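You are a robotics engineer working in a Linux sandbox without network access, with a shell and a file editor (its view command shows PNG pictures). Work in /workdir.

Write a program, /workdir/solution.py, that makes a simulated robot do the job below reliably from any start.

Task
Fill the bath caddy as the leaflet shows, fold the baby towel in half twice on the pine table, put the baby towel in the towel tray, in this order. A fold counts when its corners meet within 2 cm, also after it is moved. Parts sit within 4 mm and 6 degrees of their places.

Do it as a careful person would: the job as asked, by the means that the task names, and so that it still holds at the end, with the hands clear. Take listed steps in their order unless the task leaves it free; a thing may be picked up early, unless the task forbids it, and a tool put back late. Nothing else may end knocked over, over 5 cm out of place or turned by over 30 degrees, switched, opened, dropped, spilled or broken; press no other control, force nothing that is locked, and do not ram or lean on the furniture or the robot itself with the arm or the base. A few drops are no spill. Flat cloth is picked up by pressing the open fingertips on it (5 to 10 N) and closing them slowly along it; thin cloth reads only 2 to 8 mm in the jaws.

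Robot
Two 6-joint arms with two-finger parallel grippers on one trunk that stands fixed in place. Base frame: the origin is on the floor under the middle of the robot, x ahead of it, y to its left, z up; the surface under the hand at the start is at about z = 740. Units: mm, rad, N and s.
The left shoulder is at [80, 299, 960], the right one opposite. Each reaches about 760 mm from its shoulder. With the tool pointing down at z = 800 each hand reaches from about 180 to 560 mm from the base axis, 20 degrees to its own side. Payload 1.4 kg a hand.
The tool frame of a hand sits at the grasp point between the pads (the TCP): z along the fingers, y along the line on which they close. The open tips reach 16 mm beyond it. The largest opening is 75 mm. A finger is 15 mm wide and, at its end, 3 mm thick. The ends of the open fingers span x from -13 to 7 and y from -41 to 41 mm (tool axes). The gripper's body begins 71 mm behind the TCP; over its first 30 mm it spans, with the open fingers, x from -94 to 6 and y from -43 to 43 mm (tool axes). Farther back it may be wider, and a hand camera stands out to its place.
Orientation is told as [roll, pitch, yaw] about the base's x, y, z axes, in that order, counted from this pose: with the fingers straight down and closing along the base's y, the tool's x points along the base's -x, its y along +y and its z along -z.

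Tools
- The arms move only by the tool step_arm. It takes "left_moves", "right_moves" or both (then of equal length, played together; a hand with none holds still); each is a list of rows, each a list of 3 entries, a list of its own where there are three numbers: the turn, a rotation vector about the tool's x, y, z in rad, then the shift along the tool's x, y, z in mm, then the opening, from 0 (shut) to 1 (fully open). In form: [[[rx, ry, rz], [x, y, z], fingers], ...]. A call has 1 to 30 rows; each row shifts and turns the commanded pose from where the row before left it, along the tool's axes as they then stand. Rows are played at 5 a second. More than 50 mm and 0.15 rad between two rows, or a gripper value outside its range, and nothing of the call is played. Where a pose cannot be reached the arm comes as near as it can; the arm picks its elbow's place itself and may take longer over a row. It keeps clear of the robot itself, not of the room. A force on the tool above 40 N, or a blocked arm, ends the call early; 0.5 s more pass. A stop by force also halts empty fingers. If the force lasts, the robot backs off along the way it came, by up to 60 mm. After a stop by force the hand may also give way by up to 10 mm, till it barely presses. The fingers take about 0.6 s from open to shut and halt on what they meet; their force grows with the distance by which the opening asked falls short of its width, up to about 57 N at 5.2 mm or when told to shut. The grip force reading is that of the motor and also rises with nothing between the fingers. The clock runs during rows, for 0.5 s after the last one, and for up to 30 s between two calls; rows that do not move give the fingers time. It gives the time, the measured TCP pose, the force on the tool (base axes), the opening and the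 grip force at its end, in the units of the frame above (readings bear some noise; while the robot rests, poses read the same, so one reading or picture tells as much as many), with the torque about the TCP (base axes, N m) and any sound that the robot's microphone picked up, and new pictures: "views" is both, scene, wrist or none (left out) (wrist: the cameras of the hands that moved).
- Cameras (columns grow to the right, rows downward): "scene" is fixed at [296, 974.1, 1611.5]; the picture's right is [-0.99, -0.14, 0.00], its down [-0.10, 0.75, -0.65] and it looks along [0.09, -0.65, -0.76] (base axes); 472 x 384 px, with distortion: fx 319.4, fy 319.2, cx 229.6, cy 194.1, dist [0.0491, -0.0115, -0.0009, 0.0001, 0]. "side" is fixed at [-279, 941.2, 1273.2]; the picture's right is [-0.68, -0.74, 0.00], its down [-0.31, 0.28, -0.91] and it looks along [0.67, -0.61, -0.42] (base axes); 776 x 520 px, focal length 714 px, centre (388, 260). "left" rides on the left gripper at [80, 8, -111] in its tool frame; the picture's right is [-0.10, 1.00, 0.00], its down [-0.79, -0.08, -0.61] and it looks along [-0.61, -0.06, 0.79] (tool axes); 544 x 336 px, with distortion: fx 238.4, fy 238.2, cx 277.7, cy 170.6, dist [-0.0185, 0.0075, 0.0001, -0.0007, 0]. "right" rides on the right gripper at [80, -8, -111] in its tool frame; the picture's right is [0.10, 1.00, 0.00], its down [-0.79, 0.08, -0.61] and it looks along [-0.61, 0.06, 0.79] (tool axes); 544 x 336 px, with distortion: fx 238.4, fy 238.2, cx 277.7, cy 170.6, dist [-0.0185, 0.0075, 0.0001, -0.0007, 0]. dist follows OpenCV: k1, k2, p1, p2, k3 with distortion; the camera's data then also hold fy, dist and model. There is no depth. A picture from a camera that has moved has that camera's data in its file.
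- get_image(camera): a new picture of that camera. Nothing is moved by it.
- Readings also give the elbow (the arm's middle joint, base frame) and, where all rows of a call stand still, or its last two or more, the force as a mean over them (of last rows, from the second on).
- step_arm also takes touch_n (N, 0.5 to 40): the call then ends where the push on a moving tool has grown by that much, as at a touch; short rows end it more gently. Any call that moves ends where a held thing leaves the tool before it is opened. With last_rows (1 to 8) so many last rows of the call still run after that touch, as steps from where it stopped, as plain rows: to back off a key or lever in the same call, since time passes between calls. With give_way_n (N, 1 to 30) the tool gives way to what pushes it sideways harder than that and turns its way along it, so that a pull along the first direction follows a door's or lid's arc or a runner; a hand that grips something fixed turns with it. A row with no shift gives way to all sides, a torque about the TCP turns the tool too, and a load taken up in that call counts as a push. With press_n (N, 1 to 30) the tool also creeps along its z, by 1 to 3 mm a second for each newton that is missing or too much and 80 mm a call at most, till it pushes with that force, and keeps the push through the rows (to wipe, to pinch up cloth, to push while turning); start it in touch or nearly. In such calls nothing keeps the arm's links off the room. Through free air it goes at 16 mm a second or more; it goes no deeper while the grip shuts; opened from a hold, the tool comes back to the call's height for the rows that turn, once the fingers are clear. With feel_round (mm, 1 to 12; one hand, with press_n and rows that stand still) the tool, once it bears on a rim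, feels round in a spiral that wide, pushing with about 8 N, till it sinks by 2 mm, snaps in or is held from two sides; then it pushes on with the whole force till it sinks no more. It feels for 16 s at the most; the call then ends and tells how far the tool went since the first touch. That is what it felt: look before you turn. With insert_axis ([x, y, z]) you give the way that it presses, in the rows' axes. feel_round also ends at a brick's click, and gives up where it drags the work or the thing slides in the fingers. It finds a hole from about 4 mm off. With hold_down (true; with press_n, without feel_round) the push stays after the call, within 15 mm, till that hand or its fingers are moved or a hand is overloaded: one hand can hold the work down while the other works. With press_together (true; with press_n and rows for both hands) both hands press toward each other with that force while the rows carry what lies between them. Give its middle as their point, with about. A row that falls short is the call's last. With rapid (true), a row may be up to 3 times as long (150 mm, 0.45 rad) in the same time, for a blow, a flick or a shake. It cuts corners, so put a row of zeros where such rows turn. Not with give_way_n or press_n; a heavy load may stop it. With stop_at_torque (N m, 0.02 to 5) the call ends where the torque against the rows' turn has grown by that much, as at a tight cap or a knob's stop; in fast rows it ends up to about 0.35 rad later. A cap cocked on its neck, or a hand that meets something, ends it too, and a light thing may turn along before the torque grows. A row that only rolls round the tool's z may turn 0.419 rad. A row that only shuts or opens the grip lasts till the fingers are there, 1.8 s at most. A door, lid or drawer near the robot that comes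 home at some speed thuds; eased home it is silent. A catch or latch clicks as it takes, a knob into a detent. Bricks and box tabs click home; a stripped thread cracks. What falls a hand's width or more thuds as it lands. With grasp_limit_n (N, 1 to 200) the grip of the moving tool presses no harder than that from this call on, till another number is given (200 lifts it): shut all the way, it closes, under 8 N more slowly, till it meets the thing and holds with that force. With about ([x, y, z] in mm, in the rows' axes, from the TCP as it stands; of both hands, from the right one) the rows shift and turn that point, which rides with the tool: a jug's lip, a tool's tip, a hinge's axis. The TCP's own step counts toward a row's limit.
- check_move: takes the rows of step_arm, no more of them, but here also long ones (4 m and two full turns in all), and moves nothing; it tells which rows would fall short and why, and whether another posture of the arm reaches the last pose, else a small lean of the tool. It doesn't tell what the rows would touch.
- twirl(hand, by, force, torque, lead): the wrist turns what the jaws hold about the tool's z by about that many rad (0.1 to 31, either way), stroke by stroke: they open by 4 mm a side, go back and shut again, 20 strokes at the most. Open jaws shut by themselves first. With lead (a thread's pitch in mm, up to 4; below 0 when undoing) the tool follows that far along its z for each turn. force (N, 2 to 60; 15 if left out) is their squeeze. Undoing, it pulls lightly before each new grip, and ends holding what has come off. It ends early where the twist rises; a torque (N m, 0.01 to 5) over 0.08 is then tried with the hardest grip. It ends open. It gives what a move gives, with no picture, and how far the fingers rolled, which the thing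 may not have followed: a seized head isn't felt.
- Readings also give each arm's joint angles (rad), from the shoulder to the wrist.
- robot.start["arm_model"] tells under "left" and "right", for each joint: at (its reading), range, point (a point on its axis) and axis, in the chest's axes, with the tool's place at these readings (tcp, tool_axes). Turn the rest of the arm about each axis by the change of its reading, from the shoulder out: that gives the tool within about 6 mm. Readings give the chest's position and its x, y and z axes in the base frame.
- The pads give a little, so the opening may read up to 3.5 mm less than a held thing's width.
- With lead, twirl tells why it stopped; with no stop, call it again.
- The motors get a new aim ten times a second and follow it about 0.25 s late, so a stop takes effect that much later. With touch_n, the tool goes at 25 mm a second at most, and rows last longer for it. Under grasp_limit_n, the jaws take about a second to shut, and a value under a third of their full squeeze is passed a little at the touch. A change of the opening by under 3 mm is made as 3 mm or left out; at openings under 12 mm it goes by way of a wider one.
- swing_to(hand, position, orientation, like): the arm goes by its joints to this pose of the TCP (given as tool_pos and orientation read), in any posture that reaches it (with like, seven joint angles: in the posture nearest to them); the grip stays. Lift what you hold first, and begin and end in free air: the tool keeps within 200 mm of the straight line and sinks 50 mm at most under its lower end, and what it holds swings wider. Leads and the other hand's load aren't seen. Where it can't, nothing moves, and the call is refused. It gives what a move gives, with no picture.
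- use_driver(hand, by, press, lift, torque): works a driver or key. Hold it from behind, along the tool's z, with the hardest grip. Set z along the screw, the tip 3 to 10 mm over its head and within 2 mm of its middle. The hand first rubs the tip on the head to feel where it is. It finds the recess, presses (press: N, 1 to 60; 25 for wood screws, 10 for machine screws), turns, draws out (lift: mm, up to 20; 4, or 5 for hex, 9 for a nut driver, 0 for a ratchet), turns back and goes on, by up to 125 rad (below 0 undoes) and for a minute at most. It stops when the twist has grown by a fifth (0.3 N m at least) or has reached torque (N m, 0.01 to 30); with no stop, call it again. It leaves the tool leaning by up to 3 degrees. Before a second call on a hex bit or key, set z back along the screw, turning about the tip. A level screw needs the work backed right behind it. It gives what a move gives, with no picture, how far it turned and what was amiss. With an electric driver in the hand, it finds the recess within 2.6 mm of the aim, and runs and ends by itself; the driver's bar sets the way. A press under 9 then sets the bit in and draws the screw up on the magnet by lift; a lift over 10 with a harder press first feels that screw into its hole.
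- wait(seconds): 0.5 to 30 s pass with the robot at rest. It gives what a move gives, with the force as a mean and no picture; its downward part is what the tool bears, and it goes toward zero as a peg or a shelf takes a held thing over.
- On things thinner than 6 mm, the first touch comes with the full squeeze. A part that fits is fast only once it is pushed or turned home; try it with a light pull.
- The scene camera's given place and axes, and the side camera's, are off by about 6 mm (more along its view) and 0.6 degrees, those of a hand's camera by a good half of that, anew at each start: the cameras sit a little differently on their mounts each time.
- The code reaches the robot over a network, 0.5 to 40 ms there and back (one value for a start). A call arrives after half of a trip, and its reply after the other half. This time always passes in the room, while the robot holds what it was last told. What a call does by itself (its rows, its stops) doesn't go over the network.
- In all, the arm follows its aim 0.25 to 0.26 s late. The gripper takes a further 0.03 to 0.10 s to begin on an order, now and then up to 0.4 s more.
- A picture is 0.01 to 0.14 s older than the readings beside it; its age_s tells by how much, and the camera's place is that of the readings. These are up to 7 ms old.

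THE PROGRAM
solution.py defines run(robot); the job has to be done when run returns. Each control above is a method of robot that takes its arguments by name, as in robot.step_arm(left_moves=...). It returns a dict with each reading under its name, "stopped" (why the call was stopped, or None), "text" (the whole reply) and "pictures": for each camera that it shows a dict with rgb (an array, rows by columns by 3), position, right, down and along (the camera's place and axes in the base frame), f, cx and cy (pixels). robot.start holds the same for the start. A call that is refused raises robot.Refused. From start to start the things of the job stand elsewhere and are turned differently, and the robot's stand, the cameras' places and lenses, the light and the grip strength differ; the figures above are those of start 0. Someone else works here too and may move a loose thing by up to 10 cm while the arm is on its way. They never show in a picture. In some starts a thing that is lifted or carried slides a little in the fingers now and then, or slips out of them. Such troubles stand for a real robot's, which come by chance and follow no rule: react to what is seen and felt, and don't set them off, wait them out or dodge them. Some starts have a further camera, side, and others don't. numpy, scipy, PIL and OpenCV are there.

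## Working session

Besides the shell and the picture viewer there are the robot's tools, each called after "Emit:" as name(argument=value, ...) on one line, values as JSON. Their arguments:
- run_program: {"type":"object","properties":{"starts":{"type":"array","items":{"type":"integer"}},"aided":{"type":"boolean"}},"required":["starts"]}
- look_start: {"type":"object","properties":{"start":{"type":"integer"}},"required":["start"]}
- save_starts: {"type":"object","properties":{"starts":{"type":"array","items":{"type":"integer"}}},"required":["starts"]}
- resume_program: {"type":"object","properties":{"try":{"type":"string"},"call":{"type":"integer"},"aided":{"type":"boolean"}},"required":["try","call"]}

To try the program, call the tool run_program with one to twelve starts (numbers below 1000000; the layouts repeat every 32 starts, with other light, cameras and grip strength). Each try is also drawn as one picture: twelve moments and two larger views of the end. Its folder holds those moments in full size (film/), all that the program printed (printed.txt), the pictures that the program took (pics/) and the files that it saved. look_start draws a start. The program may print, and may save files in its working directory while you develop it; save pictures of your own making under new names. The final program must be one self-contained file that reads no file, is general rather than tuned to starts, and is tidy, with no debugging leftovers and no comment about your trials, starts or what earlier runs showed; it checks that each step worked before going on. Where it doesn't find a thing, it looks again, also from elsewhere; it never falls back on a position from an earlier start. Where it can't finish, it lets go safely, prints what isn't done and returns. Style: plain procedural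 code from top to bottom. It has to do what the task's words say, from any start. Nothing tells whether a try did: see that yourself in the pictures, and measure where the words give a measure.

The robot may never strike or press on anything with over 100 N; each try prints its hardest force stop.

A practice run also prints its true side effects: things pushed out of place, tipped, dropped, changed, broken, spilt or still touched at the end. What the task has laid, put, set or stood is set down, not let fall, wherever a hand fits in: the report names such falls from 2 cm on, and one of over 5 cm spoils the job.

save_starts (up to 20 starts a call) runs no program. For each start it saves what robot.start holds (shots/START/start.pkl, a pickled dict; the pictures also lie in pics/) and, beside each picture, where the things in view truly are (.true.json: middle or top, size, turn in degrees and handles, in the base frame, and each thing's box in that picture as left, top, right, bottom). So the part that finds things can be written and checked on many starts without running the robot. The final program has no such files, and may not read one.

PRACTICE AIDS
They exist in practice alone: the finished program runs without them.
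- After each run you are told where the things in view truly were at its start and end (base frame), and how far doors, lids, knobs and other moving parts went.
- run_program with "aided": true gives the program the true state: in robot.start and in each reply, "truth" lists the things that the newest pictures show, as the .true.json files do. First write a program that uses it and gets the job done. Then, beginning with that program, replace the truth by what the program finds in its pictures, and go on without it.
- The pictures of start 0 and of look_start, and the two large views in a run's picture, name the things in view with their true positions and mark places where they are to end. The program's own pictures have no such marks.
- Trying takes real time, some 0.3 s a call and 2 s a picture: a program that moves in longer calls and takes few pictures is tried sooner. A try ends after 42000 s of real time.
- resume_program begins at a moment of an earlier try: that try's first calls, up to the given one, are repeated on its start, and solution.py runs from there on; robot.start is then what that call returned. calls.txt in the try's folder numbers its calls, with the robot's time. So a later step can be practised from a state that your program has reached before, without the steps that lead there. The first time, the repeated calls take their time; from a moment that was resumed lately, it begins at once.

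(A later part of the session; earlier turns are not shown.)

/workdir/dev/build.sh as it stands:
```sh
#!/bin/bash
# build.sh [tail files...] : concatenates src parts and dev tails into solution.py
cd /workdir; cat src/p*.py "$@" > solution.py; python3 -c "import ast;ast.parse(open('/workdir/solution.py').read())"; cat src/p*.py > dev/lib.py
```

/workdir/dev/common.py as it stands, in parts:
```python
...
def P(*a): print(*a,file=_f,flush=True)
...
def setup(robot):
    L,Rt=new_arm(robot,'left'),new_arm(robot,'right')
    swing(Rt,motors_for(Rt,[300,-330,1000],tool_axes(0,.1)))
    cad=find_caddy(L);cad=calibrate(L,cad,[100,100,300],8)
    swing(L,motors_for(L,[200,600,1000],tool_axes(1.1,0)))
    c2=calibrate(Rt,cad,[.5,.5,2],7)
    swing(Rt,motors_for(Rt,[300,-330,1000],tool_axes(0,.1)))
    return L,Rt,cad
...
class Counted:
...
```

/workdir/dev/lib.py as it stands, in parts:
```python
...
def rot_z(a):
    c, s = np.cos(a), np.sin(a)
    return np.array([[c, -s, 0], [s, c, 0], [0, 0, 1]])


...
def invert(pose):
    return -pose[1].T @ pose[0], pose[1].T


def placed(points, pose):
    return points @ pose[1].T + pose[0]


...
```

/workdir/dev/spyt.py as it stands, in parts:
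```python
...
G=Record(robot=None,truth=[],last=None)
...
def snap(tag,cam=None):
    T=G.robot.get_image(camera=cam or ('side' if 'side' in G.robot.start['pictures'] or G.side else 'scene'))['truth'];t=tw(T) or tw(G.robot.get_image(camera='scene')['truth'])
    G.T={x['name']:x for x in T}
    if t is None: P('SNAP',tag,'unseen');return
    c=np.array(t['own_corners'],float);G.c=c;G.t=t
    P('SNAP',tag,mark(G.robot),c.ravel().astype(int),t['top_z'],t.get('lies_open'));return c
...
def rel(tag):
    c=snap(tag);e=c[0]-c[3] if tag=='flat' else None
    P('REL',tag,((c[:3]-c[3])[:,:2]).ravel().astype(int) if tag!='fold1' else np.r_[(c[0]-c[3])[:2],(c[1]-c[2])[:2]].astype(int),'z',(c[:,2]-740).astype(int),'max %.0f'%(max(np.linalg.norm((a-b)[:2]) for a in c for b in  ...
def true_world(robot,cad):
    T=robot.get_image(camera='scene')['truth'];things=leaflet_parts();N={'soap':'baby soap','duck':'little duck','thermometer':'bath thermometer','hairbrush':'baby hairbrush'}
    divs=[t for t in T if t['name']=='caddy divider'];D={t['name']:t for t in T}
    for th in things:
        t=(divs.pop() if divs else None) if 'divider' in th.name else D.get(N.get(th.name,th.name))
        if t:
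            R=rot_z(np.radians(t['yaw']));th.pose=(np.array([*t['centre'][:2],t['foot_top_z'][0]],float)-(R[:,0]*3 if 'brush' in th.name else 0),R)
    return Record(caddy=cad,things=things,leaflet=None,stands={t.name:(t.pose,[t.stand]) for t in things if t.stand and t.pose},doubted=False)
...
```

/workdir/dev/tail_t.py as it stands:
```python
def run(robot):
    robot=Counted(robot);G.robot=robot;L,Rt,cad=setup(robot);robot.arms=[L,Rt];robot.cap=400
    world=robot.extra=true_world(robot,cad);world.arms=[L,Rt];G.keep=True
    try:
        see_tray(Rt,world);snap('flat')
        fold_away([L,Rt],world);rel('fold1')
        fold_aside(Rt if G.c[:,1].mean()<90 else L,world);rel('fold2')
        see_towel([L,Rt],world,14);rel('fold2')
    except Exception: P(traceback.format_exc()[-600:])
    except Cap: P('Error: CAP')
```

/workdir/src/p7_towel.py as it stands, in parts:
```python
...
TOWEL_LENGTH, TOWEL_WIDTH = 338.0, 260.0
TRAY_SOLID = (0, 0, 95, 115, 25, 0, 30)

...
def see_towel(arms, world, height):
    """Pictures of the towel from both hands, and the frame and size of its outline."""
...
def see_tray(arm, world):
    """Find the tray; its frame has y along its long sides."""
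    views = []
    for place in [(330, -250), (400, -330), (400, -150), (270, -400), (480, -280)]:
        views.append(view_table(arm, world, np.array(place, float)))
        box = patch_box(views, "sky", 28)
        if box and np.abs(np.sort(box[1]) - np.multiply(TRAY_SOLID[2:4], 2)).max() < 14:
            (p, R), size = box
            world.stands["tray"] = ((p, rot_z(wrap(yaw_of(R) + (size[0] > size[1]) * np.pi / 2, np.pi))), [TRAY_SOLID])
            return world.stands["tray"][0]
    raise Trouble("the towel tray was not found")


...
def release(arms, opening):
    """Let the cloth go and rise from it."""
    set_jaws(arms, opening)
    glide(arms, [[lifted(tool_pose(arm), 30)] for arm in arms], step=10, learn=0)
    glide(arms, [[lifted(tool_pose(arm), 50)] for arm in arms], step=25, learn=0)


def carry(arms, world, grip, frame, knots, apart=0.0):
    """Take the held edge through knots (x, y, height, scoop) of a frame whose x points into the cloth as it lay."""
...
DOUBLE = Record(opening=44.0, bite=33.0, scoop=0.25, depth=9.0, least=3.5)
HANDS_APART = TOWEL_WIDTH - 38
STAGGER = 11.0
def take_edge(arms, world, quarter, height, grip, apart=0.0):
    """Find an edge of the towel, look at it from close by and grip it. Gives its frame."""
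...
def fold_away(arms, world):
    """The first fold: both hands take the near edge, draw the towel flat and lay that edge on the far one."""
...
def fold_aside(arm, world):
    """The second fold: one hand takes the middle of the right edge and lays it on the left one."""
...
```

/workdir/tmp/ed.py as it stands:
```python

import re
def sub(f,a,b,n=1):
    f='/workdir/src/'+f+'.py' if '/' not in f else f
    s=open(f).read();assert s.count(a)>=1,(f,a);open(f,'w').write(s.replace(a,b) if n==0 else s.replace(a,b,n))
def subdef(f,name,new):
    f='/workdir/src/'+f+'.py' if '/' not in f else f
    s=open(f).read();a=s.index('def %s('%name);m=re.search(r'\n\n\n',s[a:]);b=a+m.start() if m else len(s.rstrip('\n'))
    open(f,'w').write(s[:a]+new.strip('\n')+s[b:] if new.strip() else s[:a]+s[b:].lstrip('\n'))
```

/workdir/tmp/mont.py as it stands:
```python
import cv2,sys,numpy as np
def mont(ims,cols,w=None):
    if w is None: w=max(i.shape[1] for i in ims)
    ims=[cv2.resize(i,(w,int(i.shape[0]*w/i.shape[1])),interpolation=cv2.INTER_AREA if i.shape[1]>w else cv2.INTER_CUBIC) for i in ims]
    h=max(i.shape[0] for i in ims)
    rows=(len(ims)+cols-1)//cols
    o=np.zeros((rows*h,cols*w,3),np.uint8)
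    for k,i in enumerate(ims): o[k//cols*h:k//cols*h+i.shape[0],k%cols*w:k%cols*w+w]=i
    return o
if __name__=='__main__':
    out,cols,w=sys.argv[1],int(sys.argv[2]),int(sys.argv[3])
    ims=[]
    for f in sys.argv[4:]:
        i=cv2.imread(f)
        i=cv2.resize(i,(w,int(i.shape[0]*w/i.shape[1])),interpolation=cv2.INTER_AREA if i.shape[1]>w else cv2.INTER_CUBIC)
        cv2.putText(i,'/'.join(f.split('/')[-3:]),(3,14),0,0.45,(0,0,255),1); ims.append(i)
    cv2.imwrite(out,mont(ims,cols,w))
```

View /workdir/tmp/a.png

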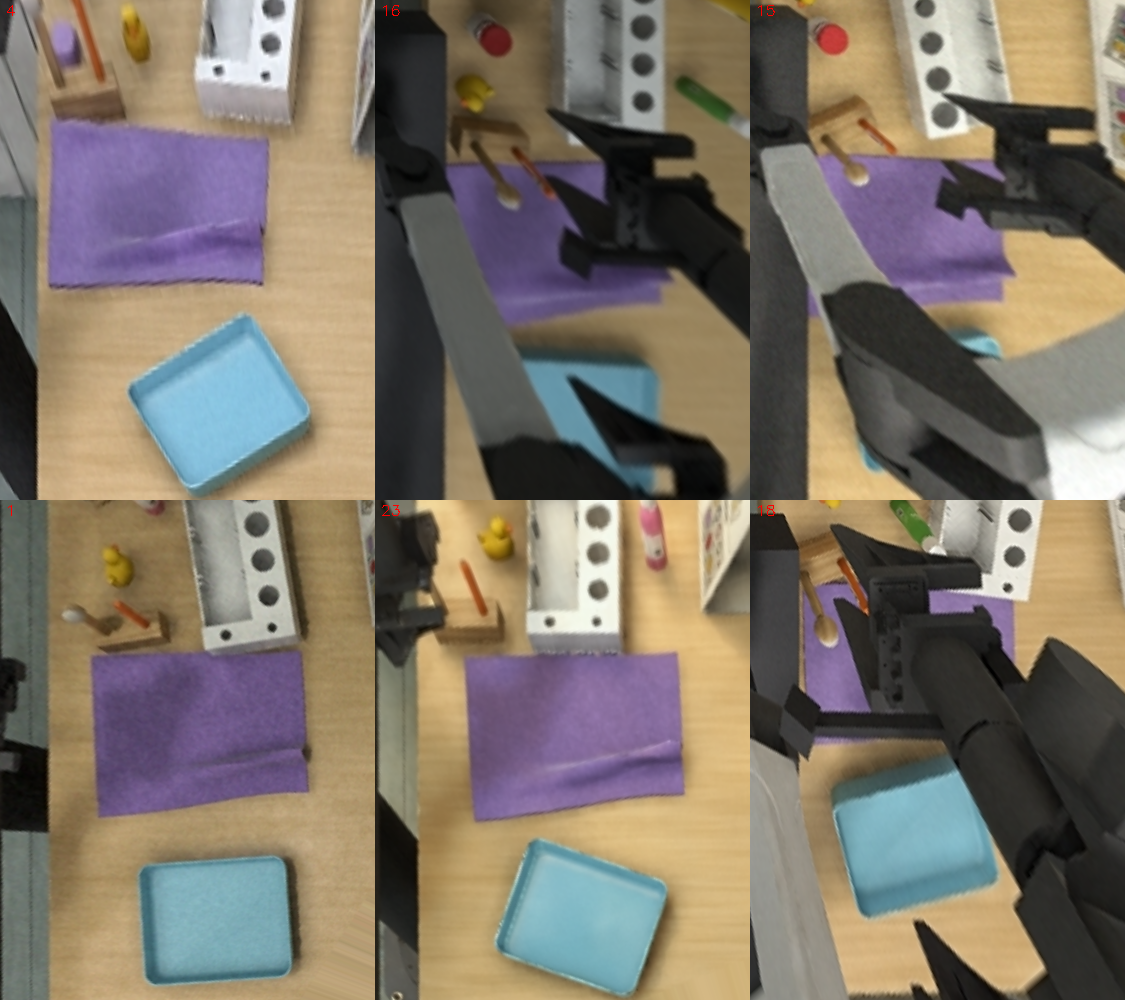

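```bash
cd /workdir && python3 - <<'E'
import sys;sys.path.insert(0,'tmp')
from ed import *
sub('p7_towel','TRAY_SOLID = (0, 0, 95, 115, 25, 0, 30)','TRAY_SOLID = (0, 0, 116, 96, 18, 0, 30)')
sub('p7_towel','its frame has y along its long sides','its frame has x along its long sides')
sub('p7_towel','np.abs(np.sort(box[1]) - np.multiply(TRAY_SOLID[2:4], 2)).max() < 14','np.abs(np.sort(box[1])[::-1] - np.multiply(TRAY_SOLID[2:4], 2)).max() < 14')
sub('p7_towel','(size[0] > size[1]) * np.pi / 2','(size[0] < size[1]) * np.pi / 2')
E
dev/build.sh dev/common.py dev/spyt.py dev/tail_t.py; python3 tmp/w1.py | cut -c1-220
```

```text
0 0s lane -16 push 0 [9 0] [9 0] | push 0 [9 0] [9 0] | [0 0] | [0 0] | yc 31 | push 0 [47 24] [47 24] end [0 0] | push 0 [ 0 24] [ 0 24] end [24 19]
1 0s lane -38 push 0 [9 0] [9 0] | push 0 [9 0] [9 0] | [0 0] | [0 0] | yc 23 | push 0 [50 25] [50 25] end [0 0] | push 0 [-1 24] [-1 24] end [23 15]
2 0s lane 0 push 0 [9 0] [9 0] | push 0 [9 0] [9 0] | [0 0] | [0 0] | yc 30 | push 5 [24  5] [42 24] end [0 9] | push 5 [0 0] [19 24] end [24 19]
3 0s lane -30 push 0 [9 0] [9 0] | push 0 [9 0] [9 0] | [0 0] | [0 0] | yc -75 | none | push 0 [-1 24] [-1 24] end [4 0]
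4 0s lane -26 push 10 [0 0] [9 0] | push 9 [-4  0] [  9 -15] | [0 0] | [0 0] | yc 31 | push 0 [43 22] [43 22] end [0 0] | push 0 [ 0 24] [ 0 24] end [25 18]
5 0s lane -30 push 0 [9 0] [9 0] | push 0 [9 0] [9 0] | [0 0] | [0 0] | yc 40 | push 0 [42 24] [42 24] end [ 0 14] | push 0 [ 0 24] [ 0 24] end [29 19]
6 0s lane -14 push 0 [9 0] [9 0] | push 0 [9 0] [9 0] | [0 0] | [0 0] | yc 36 | push 0 [42 24] [42 24] end [0 0] | push 0 [ 0 24] [ 0 24] end [24 19]
7 0s lane 0 push 0 [9 0] [9 0] | push 0 [9 0] [9 0] | [0 0] | [5 9] | yc 100 | push 0 [15 23] [15 23] end [0 0] | push 0 [ 1 24] [ 1 24] end [39 31]
8 0s lane 18 push 0 [9 0] [9 0] | push 0 [9 0] [9 0] | [0 0] | [13 15] | yc 103 | push 0 [27 26] [27 26] end [0 0] | push 0 [-1 24] [-1 24] end [40 36]
9 0s lane 0 push 0 [9 0] [9 0] | push 0 [9 0] [9 0] | [0 0] | [0 0] | yc 36 | push 0 [42 24] [42 24] end [0 0] | push 0 [ 0 24] [ 0 24] end [24 19]
10 0s lane 18 push 0 [9 0] [9 0] | push 0 [9 0] [9 0] | [0 0] | [10  9] | yc 116 | push 0 [15 23] [15 23] end [0 4] | push 0 [15 23] [15 23] end [39 36]
11 0s lane 0 push 0 [9 0] [9 0] | push 0 [9 0] [9 0] | [0 0] | [0 0] | yc 8 | push 0 [55 23] [55 23] end [0 0] | push 0 [ 0 24] [ 0 24] end [19 14]
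12 0s lane 0 push 37 [-34   0] [9 0] | push 32 [-34   0] [10 -9] | [0 4] | [ 4 10] | yc 100 | push 0 [19 24] [19 24] end [0 0] | push 0 [ 0 24] [ 0 24] end [42 28]
13 0s lane -14 push 0 [9 0] [9 0] | push 0 [9 0] [9 0] | [0 0] | [0 0] | yc 38 | push 0 [43 23] [43 23] end [0 0] | push 0 [ 0 24] [ 0 24] end [24 19]
14 0s lane 8 push 0 [9 0] [9 0] | push 0 [9 0] [9 0] | [0 0] | [0 0] | yc 49 | push 0 [38 24] [38 24] end [0 0] | push 0 [ 0 24] [ 0 24] end [29 19]
15 0s lane 4 push 37 [-34   0] [9 0] | push 32 [-34   0] [10 -9] | [0 0] | [0 4] | yc 54 | push 10 [19 -4] [29 24] end [0 0] | push 10 [19 -4] [14 24] end [29 24]
16 0s lane -8 push 19 [-14  -1] [9 0] | push 10 [0 0] [9 0] | [0 0] | [0 4] | yc 37 | push 15 [20 -3] [41 27] end [0 0] | push 10 [-14  -1] [-1 24] end [22 21]
17 0s lane -12 push 0 [9 0] [9 0] | push 0 [9 0] [9 0] | [0 0] | [0 0] | yc -12 | push 15 [34 -4] [59 23] end [0 0] | push 0 [ 0 24] [ 0 24] end [14 10]
18 0s lane -12 push 14 [-9  0] [ 9 15] | push 14 [-4  0] [9 0] | [0 0] | [14 20] | yc 143 | push 19 [ 15 -19] [ 4 24] end [ 0 14] | push 19 [ 15 -19] [ 4 24] end [49 38]
19 0s lane -12 push 0 [9 0] [9 0] | push 0 [9 0] [9 0] | [0 0] | [5 4] | yc 50 | push 0 [43 22] [43 22] end [0 0] | push 0 [ 0 24] [ 0 24] end [34 23]
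20 0s lane 0 push 0 [9 0] [9 0] | push 0 [9 0] [9 0] | [ 4 -5] | [0 0] | yc -83 | none | push 0 [ 0 24] [ 0 24] end [4 0]
21 0s lane 0 push 0 [9 0] [9 0] | push 0 [9 0] [9 0] | [0 0] | [0 0] | yc 5 | push 10 [34  2] [58 26] end [0 0] | push 0 [-1 24] [-1 24] end [18 16]
22 0s lane -16 push 0 [9 0] [9 0] | push 0 [9 0] [9 0] | [0 4] | [4 5] | yc 81 | push 0 [24 24] [24 24] end [0 0] | push 0 [ 0 24] [ 0 24] end [33 29]
23 0s lane -24 push 0 [9 0] [9 0] | push 0 [9 0] [9 0] | [0 0] | [0 0] | yc 28 | push 14 [15 -9] [46 26] end [ 0 14] | push 14 [ 0 -9] [-1 24] end [28 16]
24 0s lane 0 push 0 [9 0] [9 0] | push 0 [9 0] [9 0] | [0 0] | [0 4] | yc 58 | push 0 [33 24] [33 24] end [0 0] | push 0 [ 0 24] [ 0 24] end [29 24]
25 0s lane -14 push 5 [0 0] [9 4] | push 10 [0 0] [9 0] | [0 0] | [0 0] | yc 38 | push 14 [ 9 -9] [34 24] end [0 0] | push 10 [-5 -4] [-4 24] end [24 19]
26 0s lane -26 push 0 [9 0] [9 0] | push 0 [9 0] [9 0] | [0 0] | [9 5] | yc 88 | push 0 [27 25] [27 25] end [-5  4] | push 0 [-1 24] [-1 24] end [36 30]
27 0s lane -16 push 5 [0 0] [9 0] | push 0 [9 0] [9 0] | [0 0] | [0 4] | yc 54 | push 0 [37 25] [37 25] end [0 9] | push 0 [ 0 24] [ 0 24] end [33 20]
28 0s lane 0 push 0 [9 0] [9 0] | push 0 [9 0] [9 0] | [0 0] | [0 0] | yc -10 | none | push 0 [ 0 24] [ 0 24] end [19 10]
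29 0s lane 0 push 0 [9 0] [9 0] | push 0 [9 0] [9 0] | [0 0] | [0 0] | yc -6 | push 0 [60 20] [60 20] end [0 0] | push 0 [ 5 24] [ 5 24] end [15 14]
30 0s lane -18 push 0 [9 1] [9 1] | push 0 [9 1] [9 1] | [0 0] | [0 0] | yc -20 | none | push 0 [-2 24] [-2 24] end [18 12]
31 0s lane 0 push 0 [9 0] [9 0] | push 0 [9 0] [9 0] | [0 0] | [ 8 20] | yc 115 | push 0 [18 25] [18 25] end [0 9] | push 0 [-1 24] [-1 24] end [45 35]
```

```bash
cd /workdir && python3 - <<'E'
import sys;sys.path.insert(0,'tmp')
from ed import *
s=open('src/p7_towel.py').read()
s+='''

def put_in_tray(arm, world):
    """Take the folded towel by its back and draw it, low, over the rim into the tray."""
    tray = see_tray(arm, world)
    p, R = take_edge([arm], world, 1, 14, FOURFOLD)
    carry([arm], world, FOURFOLD, (p, R), [(-15, 0, 18, 0.3)])
    carry([arm], world, FOURFOLD, (tray[0], tray[1] @ rot_z(np.pi / 2)), [(135, 0, 40, 0.3), (100, 0, 50, 0.3)])
    carry([arm], world, FOURFOLD, (tray[0], tray[1] @ rot_z(np.pi / 2)), [(30, 0, 50, 0.3), (-25, 0, 45, 0.3), (-62, 0, 24, 0.2)])
    release([arm], arm.width + 22)
'''
s=s.replace('HANDS_APART = TOWEL','FOURFOLD = Record(opening=50.0, bite=28.0, scoop=0.3, depth=9.0, least=6.0)\nHANDS_APART = TOWEL')
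open('src/p7_towel.py','w').write(s)
E
cat >> dev/spyt.py <<'E'
def in_tray(tag):
    T={x['name']:x for x in G.robot.get_image(camera='scene')['truth']};tr=T.get('towel tray') or G.T.get('towel tray');t=G.t
    if tr is None: return P('notray')
    F=(np.array(tr['top'],float),rot_z(np.radians(tr['yaw']+90)));b=placed(np.array(t['corners'],float),invert(F));c=placed(G.c,invert(F))
    P('TRAYFIT',tag,'box',b.astype(int).ravel(),'centre',placed(np.array(t['centre']),invert(F)).astype(int),'rel',(c[:3]-c[3])[:,:2].astype(int).ravel(),tr['top'],tr['yaw']+90)
E
cat > dev/tail_t.py <<'E'
def run(robot):
    robot=Counted(robot);G.robot=robot;L,Rt,cad=setup(robot);robot.arms=[L,Rt];robot.cap=400
    world=robot.extra=true_world(robot,cad);world.arms=[L,Rt];G.keep=True
    try:
        snap('flat');see_tray(Rt,world)
        fold_away([L,Rt],world);rel('fold1')
        fold_aside(Rt if G.c[:,1].mean()<90 else L,world);rel('fold2')
        put_in_tray(Rt,world);rel('tray');in_tray('end')
        see_towel([L,Rt],world,14)
    except Exception: P(traceback.format_exc()[-600:])
    except Cap: P('Error: CAP')
E
dev/build.sh dev/common.py dev/spyt.py dev/tail_t.py
```

```text
(no output)
```

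Emit:
run_program(starts=[0,12,19,20,23,26], aided=true)

```text
start 0: the program ran to its end; ended at 130 s after 92 calls; force stops 0; side effects: none; picture: runs/052_start0/film.png
truly, at the start (base frame, mm): bath caddy middle [535.0, 350.0, 760.0], turned -96.0 degrees; bath foam bottle middle [329.0, 742.0, 802.0], turned -82.0 degrees; shampoo bottle middle [398.0, 497.0, 799.0], turned 45.0 degrees; body milk bottle middle [586.0, 595.0, 794.0], turned -105.0 degrees; massage oil bottle middle [407.0, 654.0, 789.0], turned -15.0 degrees; caddy divider middle [275.0, 595.0, 769.0], turned -67.0 degrees; caddy divider middle [296.0, 547.0, 769.0], turned -67.0 degrees; baby soap middle [467.0, 604.0, 752.0], turned -3.0 degrees; cream jar middle [325.0, 388.0, 763.0], turned 55.0 degrees; little duck middle [311.0, 294.0, 764.0], turned -144.0 degrees; baby hairbrush middle [286.0, 206.0, 805.0], turned -85.0 degrees; bath thermometer middle [348.0, 215.0, 797.0], turned -85.0 degrees; baby towel middle [433.0, 47.0, 745.0], its own corners [[263.0, 175.0, 743.0], [266.0, -84.0, 743.0], [602.0, -59.0, 743.0], [602.0, 167.0, 743.0]], 95% lying open; pine table top [595.0, 200.0, 740.0], turned -90.0 degrees; towel tray top [487.0, -239.0, 744.0], turned -77.0 degrees; brush block middle [317.0, 212.0, 756.0], turned -85.0 degrees
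truly, at the end (base frame, mm): bath caddy middle [535.0, 350.0, 760.0], turned -96.0 degrees; bath foam bottle middle [329.0, 742.0, 802.0], turned -82.0 degrees; shampoo bottle middle [398.0, 497.0, 799.0], turned 45.0 degrees; body milk bottle middle [586.0, 595.0, 794.0], turned -105.0 degrees; massage oil bottle middle [407.0, 654.0, 789.0], turned -15.0 degrees; caddy divider middle [275.0, 595.0, 769.0], turned -67.0 degrees; caddy divider middle [296.0, 547.0, 769.0], turned -67.0 degrees; baby soap middle [467.0, 604.0, 752.0], turned -3.0 degrees; cream jar middle [325.0, 388.0, 763.0], turned 55.0 degrees; little duck middle [311.0, 294.0, 764.0], turned -144.0 degrees; baby hairbrush middle [286.0, 206.0, 805.0], turned -85.0 degrees; bath thermometer middle [348.0, 215.0, 797.0], turned -85.0 degrees; baby towel middle [433.0, 47.0, 745.0], its own corners [[263.0, 175.0, 743.0], [266.0, -84.0, 743.0], [602.0, -59.0, 743.0], [602.0, 167.0, 743.0]], 95% lying open; pine table top [595.0, 200.0, 740.0], turned -90.0 degrees; towel tray top [487.0, -239.0, 744.0], turned -77.0 degrees; brush block middle [317.0, 212.0, 756.0], turned -85.0 degrees

start 12: the program ran to its end; ended at 136 s after 92 calls; force stops 0; side effects: none; picture: runs/052_start12/film.png
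truly, at the start (base frame, mm): bath caddy middle [484.0, 403.0, 760.0], turned 88.0 degrees; bath foam bottle middle [523.0, 753.0, 802.0], turned 4.0 degrees; shampoo bottle middle [447.0, 830.0, 799.0], turned -149.0 degrees; body milk bottle middle [346.0, 830.0, 794.0], turned 177.0 degrees; massage oil bottle middle [540.0, 575.0, 789.0], turned -28.0 degrees; caddy divider middle [381.0, 669.0, 769.0], turned -87.0 degrees; caddy divider middle [384.0, 618.0, 769.0], turned -87.0 degrees; baby soap middle [271.0, 674.0, 752.0], turned -137.0 degrees; cream jar middle [339.0, 517.0, 763.0], turned 33.0 degrees; little duck middle [244.0, 572.0, 764.0], turned 155.0 degrees; baby hairbrush middle [219.0, 346.0, 805.0], turned -121.0 degrees; bath thermometer middle [274.0, 317.0, 797.0], turned -121.0 degrees; baby towel middle [360.0, 100.0, 745.0], its own corners [[191.0, 228.0, 743.0], [193.0, -31.0, 743.0], [529.0, -6.0, 743.0], [529.0, 219.0, 743.0]], 97% lying open; pine table top [545.0, 250.0, 740.0], turned -90.0 degrees; towel tray top [343.0, -177.0, 744.0], turned -110.0 degrees; brush block middle [247.0, 333.0, 756.0], turned -121.0 degrees
truly, at the end (base frame, mm): bath caddy middle [484.0, 403.0, 760.0], turned 88.0 degrees; bath foam bottle middle [523.0, 753.0, 802.0], turned 4.0 degrees; shampoo bottle middle [447.0, 830.0, 799.0], turned -149.0 degrees; body milk bottle middle [346.0, 830.0, 794.0], turned 177.0 degrees; massage oil bottle middle [540.0, 575.0, 789.0], turned -28.0 degrees; caddy divider middle [381.0, 669.0, 769.0], turned -87.0 degrees; caddy divider middle [384.0, 618.0, 769.0], turned -87.0 degrees; baby soap middle [271.0, 674.0, 752.0], turned -137.0 degrees; cream jar middle [339.0, 517.0, 763.0], turned 33.0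 degrees; little duck middle [244.0, 572.0, 764.0], turned 155.0 degrees; baby hairbrush middle [219.0, 346.0, 805.0], turned -121.0 degrees; bath thermometer middle [274.0, 317.0, 797.0], turned -121.0 degrees; baby towel middle [360.0, 100.0, 745.0], its own corners [[191.0, 228.0, 743.0], [193.0, -31.0, 743.0], [529.0, -6.0, 743.0], [529.0, 219.0, 743.0]], 97% lying open; pine table top [545.0, 250.0, 740.0], turned -90.0 degrees; towel tray top [343.0, -177.0, 744.0], turned -110.0 degrees; brush block middle [247.0, 333.0, 756.0], turned -121.0 degrees

start 19: the program ran to its end; ended at 142 s after 96 calls; force stops 0; side effects: none; picture: runs/052_start19/film.png
truly, at the start (base frame, mm): bath caddy middle [559.0, 358.0, 760.0], turned -90.0 degrees; bath foam bottle middle [680.0, 443.0, 802.0], turned -100.0 degrees; shampoo bottle middle [680.0, 542.0, 799.0], turned 16.0 degrees; body milk bottle middle [313.0, 601.0, 794.0], turned -131.0 degrees; massage oil bottle middle [398.0, 331.0, 789.0], turned -97.0 degrees; caddy divider middle [434.0, 567.0, 769.0], turned -96.0 degrees; caddy divider middle [429.0, 516.0, 769.0], turned -96.0 degrees; baby soap middle [534.0, 633.0, 752.0], turned 151.0 degrees; cream jar middle [347.0, 451.0, 763.0], turned -85.0 degrees; little duck middle [551.0, 539.0, 764.0], turned 176.0 degrees; baby hairbrush middle [345.0, 252.0, 805.0], turned -110.0 degrees; bath thermometer middle [405.0, 233.0, 797.0], turned -110.0 degrees; baby towel middle [575.0, 58.0, 745.0], its own corners [[410.0, 192.0, 743.0], [403.0, -67.0, 743.0], [740.0, -54.0, 743.0], [748.0, 172.0, 743.0]], 95% lying open; pine table top [695.0, 200.0, 740.0], turned -90.0 degrees; towel tray top [543.0, -216.0, 744.0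], turned -103.0 degrees; brush block middle [376.0, 244.0, 756.0], turned -110.0 degrees
truly, at the end (base frame, mm): bath caddy middle [559.0, 358.0, 760.0], turned -90.0 degrees; bath foam bottle middle [680.0, 443.0, 802.0], turned -100.0 degrees; shampoo bottle middle [680.0, 542.0, 799.0], turned 16.0 degrees; body milk bottle middle [313.0, 601.0, 794.0], turned -131.0 degrees; massage oil bottle middle [398.0, 331.0, 789.0], turned -97.0 degrees; caddy divider middle [434.0, 567.0, 769.0], turned -96.0 degrees; caddy divider middle [429.0, 516.0, 769.0], turned -96.0 degrees; baby soap middle [534.0, 633.0, 752.0], turned 151.0 degrees; cream jar middle [347.0, 451.0, 763.0], turned -85.0 degrees; little duck middle [551.0, 539.0, 764.0], turned 176.0 degrees; baby hairbrush middle [345.0, 252.0, 805.0], turned -110.0 degrees; bath thermometer middle [405.0, 233.0, 797.0], turned -110.0 degrees; baby towel middle [575.0, 58.0, 745.0], its own corners [[410.0, 192.0, 743.0], [403.0, -67.0, 743.0], [740.0, -54.0, 743.0], [748.0, 172.0, 743.0]], 95% lying open; pine table top [695.0, 200.0, 740.0], turned -90.0 degrees; towel tray top [543.0, -216.0, 744.0], turned -103.0 degrees; brush block middle [376.0, 244.0, 756.0], turned -110.0 degrees

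start 20: the program ran to its end; ended at 190 s after 130 calls; force stops 0; side effects: none; picture: runs/052_start20/film.png
truly, at the start (base frame, mm): bath caddy middle [529.0, 210.0, 760.0], turned -75.0 degrees; bath foam bottle middle [444.0, 414.0, 802.0], turned 134.0 degrees; shampoo bottle middle [536.0, 462.0, 799.0], turned -142.0 degrees; body milk bottle middle [675.0, 499.0, 794.0], turned -14.0 degrees; massage oil bottle middle [287.0, 279.0, 789.0], turned 171.0 degrees; caddy divider middle [338.0, 492.0, 769.0], turned -91.0 degrees; caddy divider middle [336.0, 440.0, 769.0], turned -91.0 degrees; baby soap middle [563.0, 586.0, 752.0], turned 81.0 degrees; cream jar middle [352.0, 350.0, 763.0], turned 124.0 degrees; little duck middle [377.0, 270.0, 764.0], turned -147.0 degrees; baby hairbrush middle [293.0, 188.0, 805.0], turned -93.0 degrees; bath thermometer middle [355.0, 188.0, 797.0], turned -93.0 degrees; baby towel middle [475.0, -85.0, 745.0], its own corners [[309.0, 48.0, 743.0], [305.0, -212.0, 743.0], [641.0, -196.0, 743.0], [647.0, 30.0, 743.0]], 96% lying open; pine table top [645.0, 50.0, 740.0], turned -90.0 degrees; towel tray top [532.0, -398.0, 744.0], turned -62.0 degrees; slotted block middle [337.0, 466.0, 750.0], turned -91.0 degrees
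truly, at the end (base frame, mm): bath caddy middle [529.0, 210.0, 760.0], turned -75.0 degrees; bath foam bottle middle [444.0, 414.0, 802.0], turned 134.0 degrees; shampoo bottle middle [536.0, 462.0, 799.0], turned -142.0 degrees; body milk bottle middle [675.0, 499.0, 794.0], turned -14.0 degrees; massage oil bottle middle [287.0, 279.0, 789.0], turned 171.0 degrees; caddy divider middle [338.0, 492.0, 769.0], turned -91.0 degrees; caddy divider middle [336.0, 440.0, 769.0], turned -91.0 degrees; baby soap middle [563.0, 586.0, 752.0], turned 81.0 degrees; cream jar middle [352.0, 350.0, 763.0], turned 124.0 degrees; little duck middle [377.0, 270.0, 764.0], turned -147.0 degrees; baby hairbrush middle [293.0, 188.0, 805.0], turned -93.0 degrees; bath thermometer middle [355.0, 188.0, 797.0], turned -93.0 degrees; baby towel middle [475.0, -85.0, 745.0], its own corners [[309.0, 48.0, 743.0], [305.0, -212.0, 743.0], [641.0, -196.0, 743.0], [647.0, 30.0, 743.0]], 96% lying open; pine table top [645.0, 50.0, 740.0], turned -90.0 degrees; towel tray top [532.0, -398.0, 744.0], turned -62.0 degrees; brush block middle [324.0, 189.0, 756.0], turned -93.0 degrees

start 23: the program ran to its end; ended at 130 s after 92 calls; force stops 0; side effects: none; picture: runs/052_start23/film.png
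truly, at the start (base frame, mm): bath caddy middle [455.0, 316.0, 760.0], turned -90.0 degrees; bath foam bottle middle [570.0, 516.0, 802.0], turned -163.0 degrees; shampoo bottle middle [450.0, 691.0, 799.0], turned 79.0 degrees; body milk bottle middle [580.0, 331.0, 794.0], turned -60.0 degrees; massage oil bottle middle [331.0, 490.0, 789.0], turned 166.0 degrees; caddy divider middle [337.0, 619.0, 769.0], turned -100.0 degrees; caddy divider middle [328.0, 567.0, 769.0], turned -100.0 degrees; baby soap middle [528.0, 684.0, 752.0], turned 104.0 degrees; cream jar middle [269.0, 473.0, 763.0], turned 78.0 degrees; little duck middle [331.0, 347.0, 764.0], turned 6.0 degrees; baby hairbrush middle [253.0, 220.0, 805.0], turned -89.0 degrees; bath thermometer middle [315.0, 224.0, 797.0], turned -89.0 degrees; baby towel middle [449.0, 55.0, 745.0], its own corners [[274.0, 176.0, 743.0], [288.0, -83.0, 743.0], [622.0, -42.0, 743.0], [612.0, 183.0, 743.0]], 96% lying open; pine table top [595.0, 200.0, 740.0], turned -90.0 degrees; towel tray top [462.0, -248.0, 744.0], turned -109.0 degrees; slotted block middle [333.0, 593.0, 750.0], turned -100.0 degrees
truly, at the end (base frame, mm): bath caddy middle [455.0, 316.0, 760.0], turned -90.0 degrees; bath foam bottle middle [570.0, 516.0, 802.0], turned -163.0 degrees; shampoo bottle middle [450.0, 691.0, 799.0], turned 79.0 degrees; body milk bottle middle [580.0, 331.0, 794.0], turned -60.0 degrees; massage oil bottle middle [331.0, 490.0, 789.0], turned 166.0 degrees; caddy divider middle [337.0, 619.0, 769.0], turned -100.0 degrees; caddy divider middle [328.0, 567.0, 769.0], turned -100.0 degrees; baby soap middle [528.0, 684.0, 752.0], turned 104.0 degrees; cream jar middle [269.0, 473.0, 763.0], turned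 78.0 degrees; little duck middle [331.0, 347.0, 764.0], turned 6.0 degrees; baby hairbrush middle [253.0, 220.0, 805.0], turned -89.0 degrees; bath thermometer middle [315.0, 224.0, 797.0], turned -89.0 degrees; baby towel middle [449.0, 55.0, 745.0], its own corners [[274.0, 176.0, 743.0], [288.0, -83.0, 743.0], [622.0, -42.0, 743.0], [612.0, 183.0, 743.0]], 96% lying open; pine table top [595.0, 200.0, 740.0], turned -90.0 degrees; towel tray top [462.0, -248.0, 744.0], turned -109.0 degrees; brush block middle [284.0, 224.0, 756.0], turned -89.0 degrees

start 26: the program ran to its end; ended at 131 s after 93 calls; force stops 0; side effects: none; picture: runs/052_start26/film.png
truly, at the start (base frame, mm): bath caddy middle [461.0, 380.0, 760.0], turned -92.0 degrees; bath foam bottle middle [580.0, 413.0, 802.0], turned 55.0 degrees; shampoo bottle middle [230.0, 625.0, 799.0], turned -108.0 degrees; body milk bottle middle [423.0, 564.0, 794.0], turned 53.0 degrees; massage oil bottle middle [243.0, 767.0, 789.0], turned -127.0 degrees; caddy divider middle [378.0, 685.0, 769.0], turned -90.0 degrees; caddy divider middle [378.0, 633.0, 769.0], turned -90.0 degrees; baby soap middle [311.0, 541.0, 752.0], turned -128.0 degrees; cream jar middle [554.0, 668.0, 763.0], turned 103.0 degrees; little duck middle [269.0, 459.0, 764.0], turned -1.0 degrees; baby hairbrush middle [259.0, 353.0, 805.0], turned -119.0 degrees; bath thermometer middle [315.0, 326.0, 797.0], turned -118.0 degrees; baby towel middle [421.0, 116.0, 745.0], its own corners [[246.0, 236.0, 743.0], [260.0, -23.0, 743.0], [594.0, 17.0, 743.0], [584.0, 243.0, 743.0]], 95% lying open; pine table top [595.0, 250.0, 740.0], turned -90.0 degrees; towel tray top [490.0, -232.0, 744.0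], turned -120.0 degrees; towel tray middle [490.0, -232.0, 754.0], turned -120.0 degrees
truly, at the end (base frame, mm): bath caddy middle [461.0, 380.0, 760.0], turned -92.0 degrees; bath foam bottle middle [580.0, 413.0, 802.0], turned 55.0 degrees; shampoo bottle middle [230.0, 625.0, 799.0], turned -108.0 degrees; body milk bottle middle [423.0, 564.0, 794.0], turned 53.0 degrees; massage oil bottle middle [243.0, 767.0, 789.0], turned -127.0 degrees; caddy divider middle [378.0, 685.0, 769.0], turned -90.0 degrees; caddy divider middle [378.0, 633.0, 769.0], turned -90.0 degrees; baby soap middle [311.0, 541.0, 752.0], turned -128.0 degrees; cream jar middle [554.0, 668.0, 763.0], turned 103.0 degrees; little duck middle [269.0, 459.0, 764.0], turned -1.0 degrees; baby hairbrush middle [259.0, 353.0, 805.0], turned -119.0 degrees; bath thermometer middle [315.0, 326.0, 797.0], turned -118.0 degrees; baby towel middle [421.0, 116.0, 745.0], its own corners [[246.0, 236.0, 743.0], [260.0, -23.0, 743.0], [594.0, 17.0, 743.0], [584.0, 243.0, 743.0]], 95% lying open; pine table top [595.0, 250.0, 740.0], turned -90.0 degrees; towel tray top [490.0, -232.0, 744.0], turned -120.0 degrees; brush block middle [288.0, 341.0, 756.0], turned -118.0 degrees
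```

```bash
cd /workdir && for s in 0 20 26; do echo == $s; cut -c1-200 runs/052_start$s/log.txt | head -24; done
```

```text
== 0
SNAP flat 53 [263 175 743 266 -84 743 602 -59 743 602 167 743] 770.0 0.95
 sky [225.1 188.3]
TRAY 57 [ 480.  -244.8] (array([-7. , -5.8]), np.float64(-0.0))
 BOX 73 [440.  44.] 0.0 [360. 260.]
 EDGE 73 [261.8  43.2] yaw 0.5 half 125.7 moved [ 1.8 -0.8] true [(0, 2, 132), (1, 3, -127)]
REGAIN 76 right None [ 183.3 -113.   276.2 -151.9   55.2 -480.4]
REGAIN 78 right None [ 147.6   51.8  381.9 -406.6   52.2 -361.6]
 EDGE 83 [263.8  43.9] yaw 0.5 half 127.5 moved [2.  0.7] true [(0, 0, 131), (1, 1, -128)]
REGAIN 84 left None [   9.7  189.9   77.5 -264.8  -21.9   18.6]
REGAIN 85 right None [ 145.2  198.2  441.8 -614.8   51.6 -387.6]
 GRIP 89 False [('l', 0.0, array([-7.1,  4.7, 53.6]), 'push 0', array([10. ,  0.1]), array([10. ,  0.1])), ('r', 0.0, array([ 27.8,  -4.5, 159.8]), 'push 0', array([10. ,  0.1]), array([10. ,  0.1]))]
SNAP grip 90 [263 175 743 266 -84 743 602 -59 743 602 167 743] 770.0 0.95
~^^^^^^^^^^^^^^^^^^^^^^^^^^^^^^^^^^^^^^^^^^^^^^^^^^^^^^^^^^^^^^^^^^^^^^^^
  File "solution.py", line 1918, in g
    r=f(*a,**k)
  File "solution.py", line 1732, in glide
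    count = max(len(line(arm, way[k - 1], way[k], step, PINCH)) for arm, way in zip(arms, ways))
  File "solution.py", line 1732, in <genexpr>
    count = max(len(line(arm, way[k - 1], way[k], step, PINCH)) for arm, way in zip(arms, ways))
                    ~~~~^^^^^^^^^^^^^^^^^^^^^^^^^^^^^^^^^^^^^^
  File "solution.py", line 289, in line
    raise Trouble("a pose is out of reach")
<run_path>.Trouble: a pose is out of reach

== 20
SNAP flat 54 [ 309   48  743  305 -212  743  641 -196  743  647   30  743] 770.0 0.96
 sky [137.5 191.8]
 sky [229.6 190.6]
TRAY 62 [ 528.8 -403. ] (array([-3.2, -5. ]), np.float64(-0.0))
 BOX 78 [483. -83.] 0.0 [362. 262.]
 EDGE 78 [304.9 -81.6] yaw -1.2 half 127.8 moved [2.9 1.4] true [(0, 1, 130), (1, 3, -130)]
REGAIN 79 left None [-220.5   44.4   90.  -125.5  -43.1  312.2]
REGAIN 81 left None [-203.2  144.9  252.4 -386.9  -41.7  265.4]
 EDGE 88 [307.4 -83. ] yaw -1.5 half 127.7 moved [ 2.6 -1.4] true [(0, -2, 131), (1, 1, -129)]
REGAIN 89 left None [ -77.6  138.2   64.8 -195.8  -26.4  112.8]
REGAIN 90 right None [ -3.8  75.1  21.1 -90.7  16.8  15.7]
 GRIP 93 False [('l', 0.0, array([10.1, 19.7, 63.9]), 'push 0', array([10. , -0.3]), array([10. , -0.3])), ('r', 0.0, array([-4. , -3. , 23.9]), 'push 0', array([10. , -0.3]), array([10. , -0.3]))]
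SNAP grip 94 [ 309   48  743  305 -212  743  641 -196  743  647   30  743] 770.0 0.96
REGAIN 98 left None [ 541.8 -542.3  783.1 -100.2   41.3 -516.8]
 BOX 114 [485. -84.] 0.0 [366. 260.]
 EDGE 114 [305.3 -82.9] yaw -1.0 half 128.0 moved [3.3 1.1] true [(0, 1, 131), (1, 2, -129)]
REGAIN 115 left None [-162.9   41.7   71.   -98.4  -36.4  239. ]
REGAIN 117 left None [-144.8  140.   231.7 -355.   -37.5  188.8]
 EDGE 124 [306.7 -83.9] yaw -1.7 half 128.1 moved [ 1.4 -0.9] true [(0, -2, 132), (1, 2, -128)]
REGAIN 125 left None [ -71.2  172.2   83.1 -239.9  -29.7  117.4]
REGAIN 126 right None [  15.1   76.4   51.3 -125.4   39.7   32.7]
REGAIN 128 left stopped in row 6 (left hand): the arm was blocked (forearm on the other arm); the commanded pose is now the measured one [ -69.1  180.7   63.7 -232.5  -30.3   91.4]
REGAIN 129 right stopped in row 6 (left hand): the arm was blocked (forearm on the other arm); the commanded pose is now the measured one [  12.6  108.2   47.7 -166.4   36.7   24.8]
le "solution.py", line 1918, in g
== 26
SNAP flat 54 [246 236 743 260 -23 743 594  17 743 584 243 743] 770.0 0.95
 sky [227.9 188.3]
TRAY 58 [ 480.7 -239.8] (array([-9.3, -7.8]), np.float64(-0.7))
 BOX 74 [427.2 114.9] 2.7 [360.7 262.9]
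 EDGE 74 [249.7 105.1] yaw 2.6 half 126.3 moved [ 2.6 -1.4] true [(0, 2, 131), (1, 4, -128)]
REGAIN 77 right None [ 206.5  -57.5  161.7 -120.9   54.  -371.7]
REGAIN 79 right None [ 174.1   95.7  309.7 -380.6   52.5 -292.7]
 EDGE 84 [250.  106.6] yaw 2.3 half 128.6 moved [0.4 1.5] true [(0, 1, 129), (1, 5, -130)]
REGAIN 85 left None [   9.9  247.4  104.7 -347.1   15.6   24.3]
REGAIN 86 right None [ 180.6  228.3  368.5 -571.2   54.5 -305.2]
 GRIP 90 False [('l', 0.0, array([-3.6,  0.5, 66.9]), 'push 0', array([10. ,  0.4]), array([10. ,  0.4])), ('r', 0.0, array([ 34.8, -20.3, 167. ]), 'push 0', array([10. ,  0.4]), array([10. ,  0.4]))]
SNAP grip 91 [246 236 743 260 -23 743 594  17 743 584 243 743] 770.0 0.95
~^^^^^^^^^^^^^^^^^^^^^^^^^^^^^^^^^^^^^^^^^^^^^^^^^^^^^^^^^^^^^^^^^^^^^^^^
  File "solution.py", line 1918, in g
    r=f(*a,**k)
  File "solution.py", line 1732, in glide
    count = max(len(line(arm, way[k - 1], way[k], step, PINCH)) for arm, way in zip(arms, ways))
  File "solution.py", line 1732, in <genexpr>
    count = max(len(line(arm, way[k - 1], way[k], step, PINCH)) for arm, way in zip(arms, ways))
                    ~~~~^^^^^^^^^^^^^^^^^^^^^^^^^^^^^^^^^^^^^^
  File "solution.py", line 289, in line
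    raise Trouble("a pose is out of reach")
<run_path>.Trouble: a pose is out of reach
```

```bash
cd /workdir && sed -n 72,92p runs/052_start0/calls.txt | cut -c1-260; cd runs/052_start0; python3 ../../tmp/mont.py ../../tmp/a.png 3 520 $(ls pics/*.png | tail -9)
```

```text
72 106.1 s wait
73 106.1 s get_image
74 111.7 s step_arm
75 113.8 s step_arm
76 117.5 s step_arm
77 118.2 s swing_to
78 119.1 s step_arm
79 119.8 s swing_to
80 120.8 s wait
81 120.8 s get_image
82 121.9 s wait
83 121.9 s get_image
84 122.8 s step_arm
85 123.5 s swing_to
86 124.4 s step_arm
87 125.7 s step_arm
88 126.8 s step_arm
89 126.8 s get_image
90 128.4 s step_arm
91 129.7 s step_arm
```

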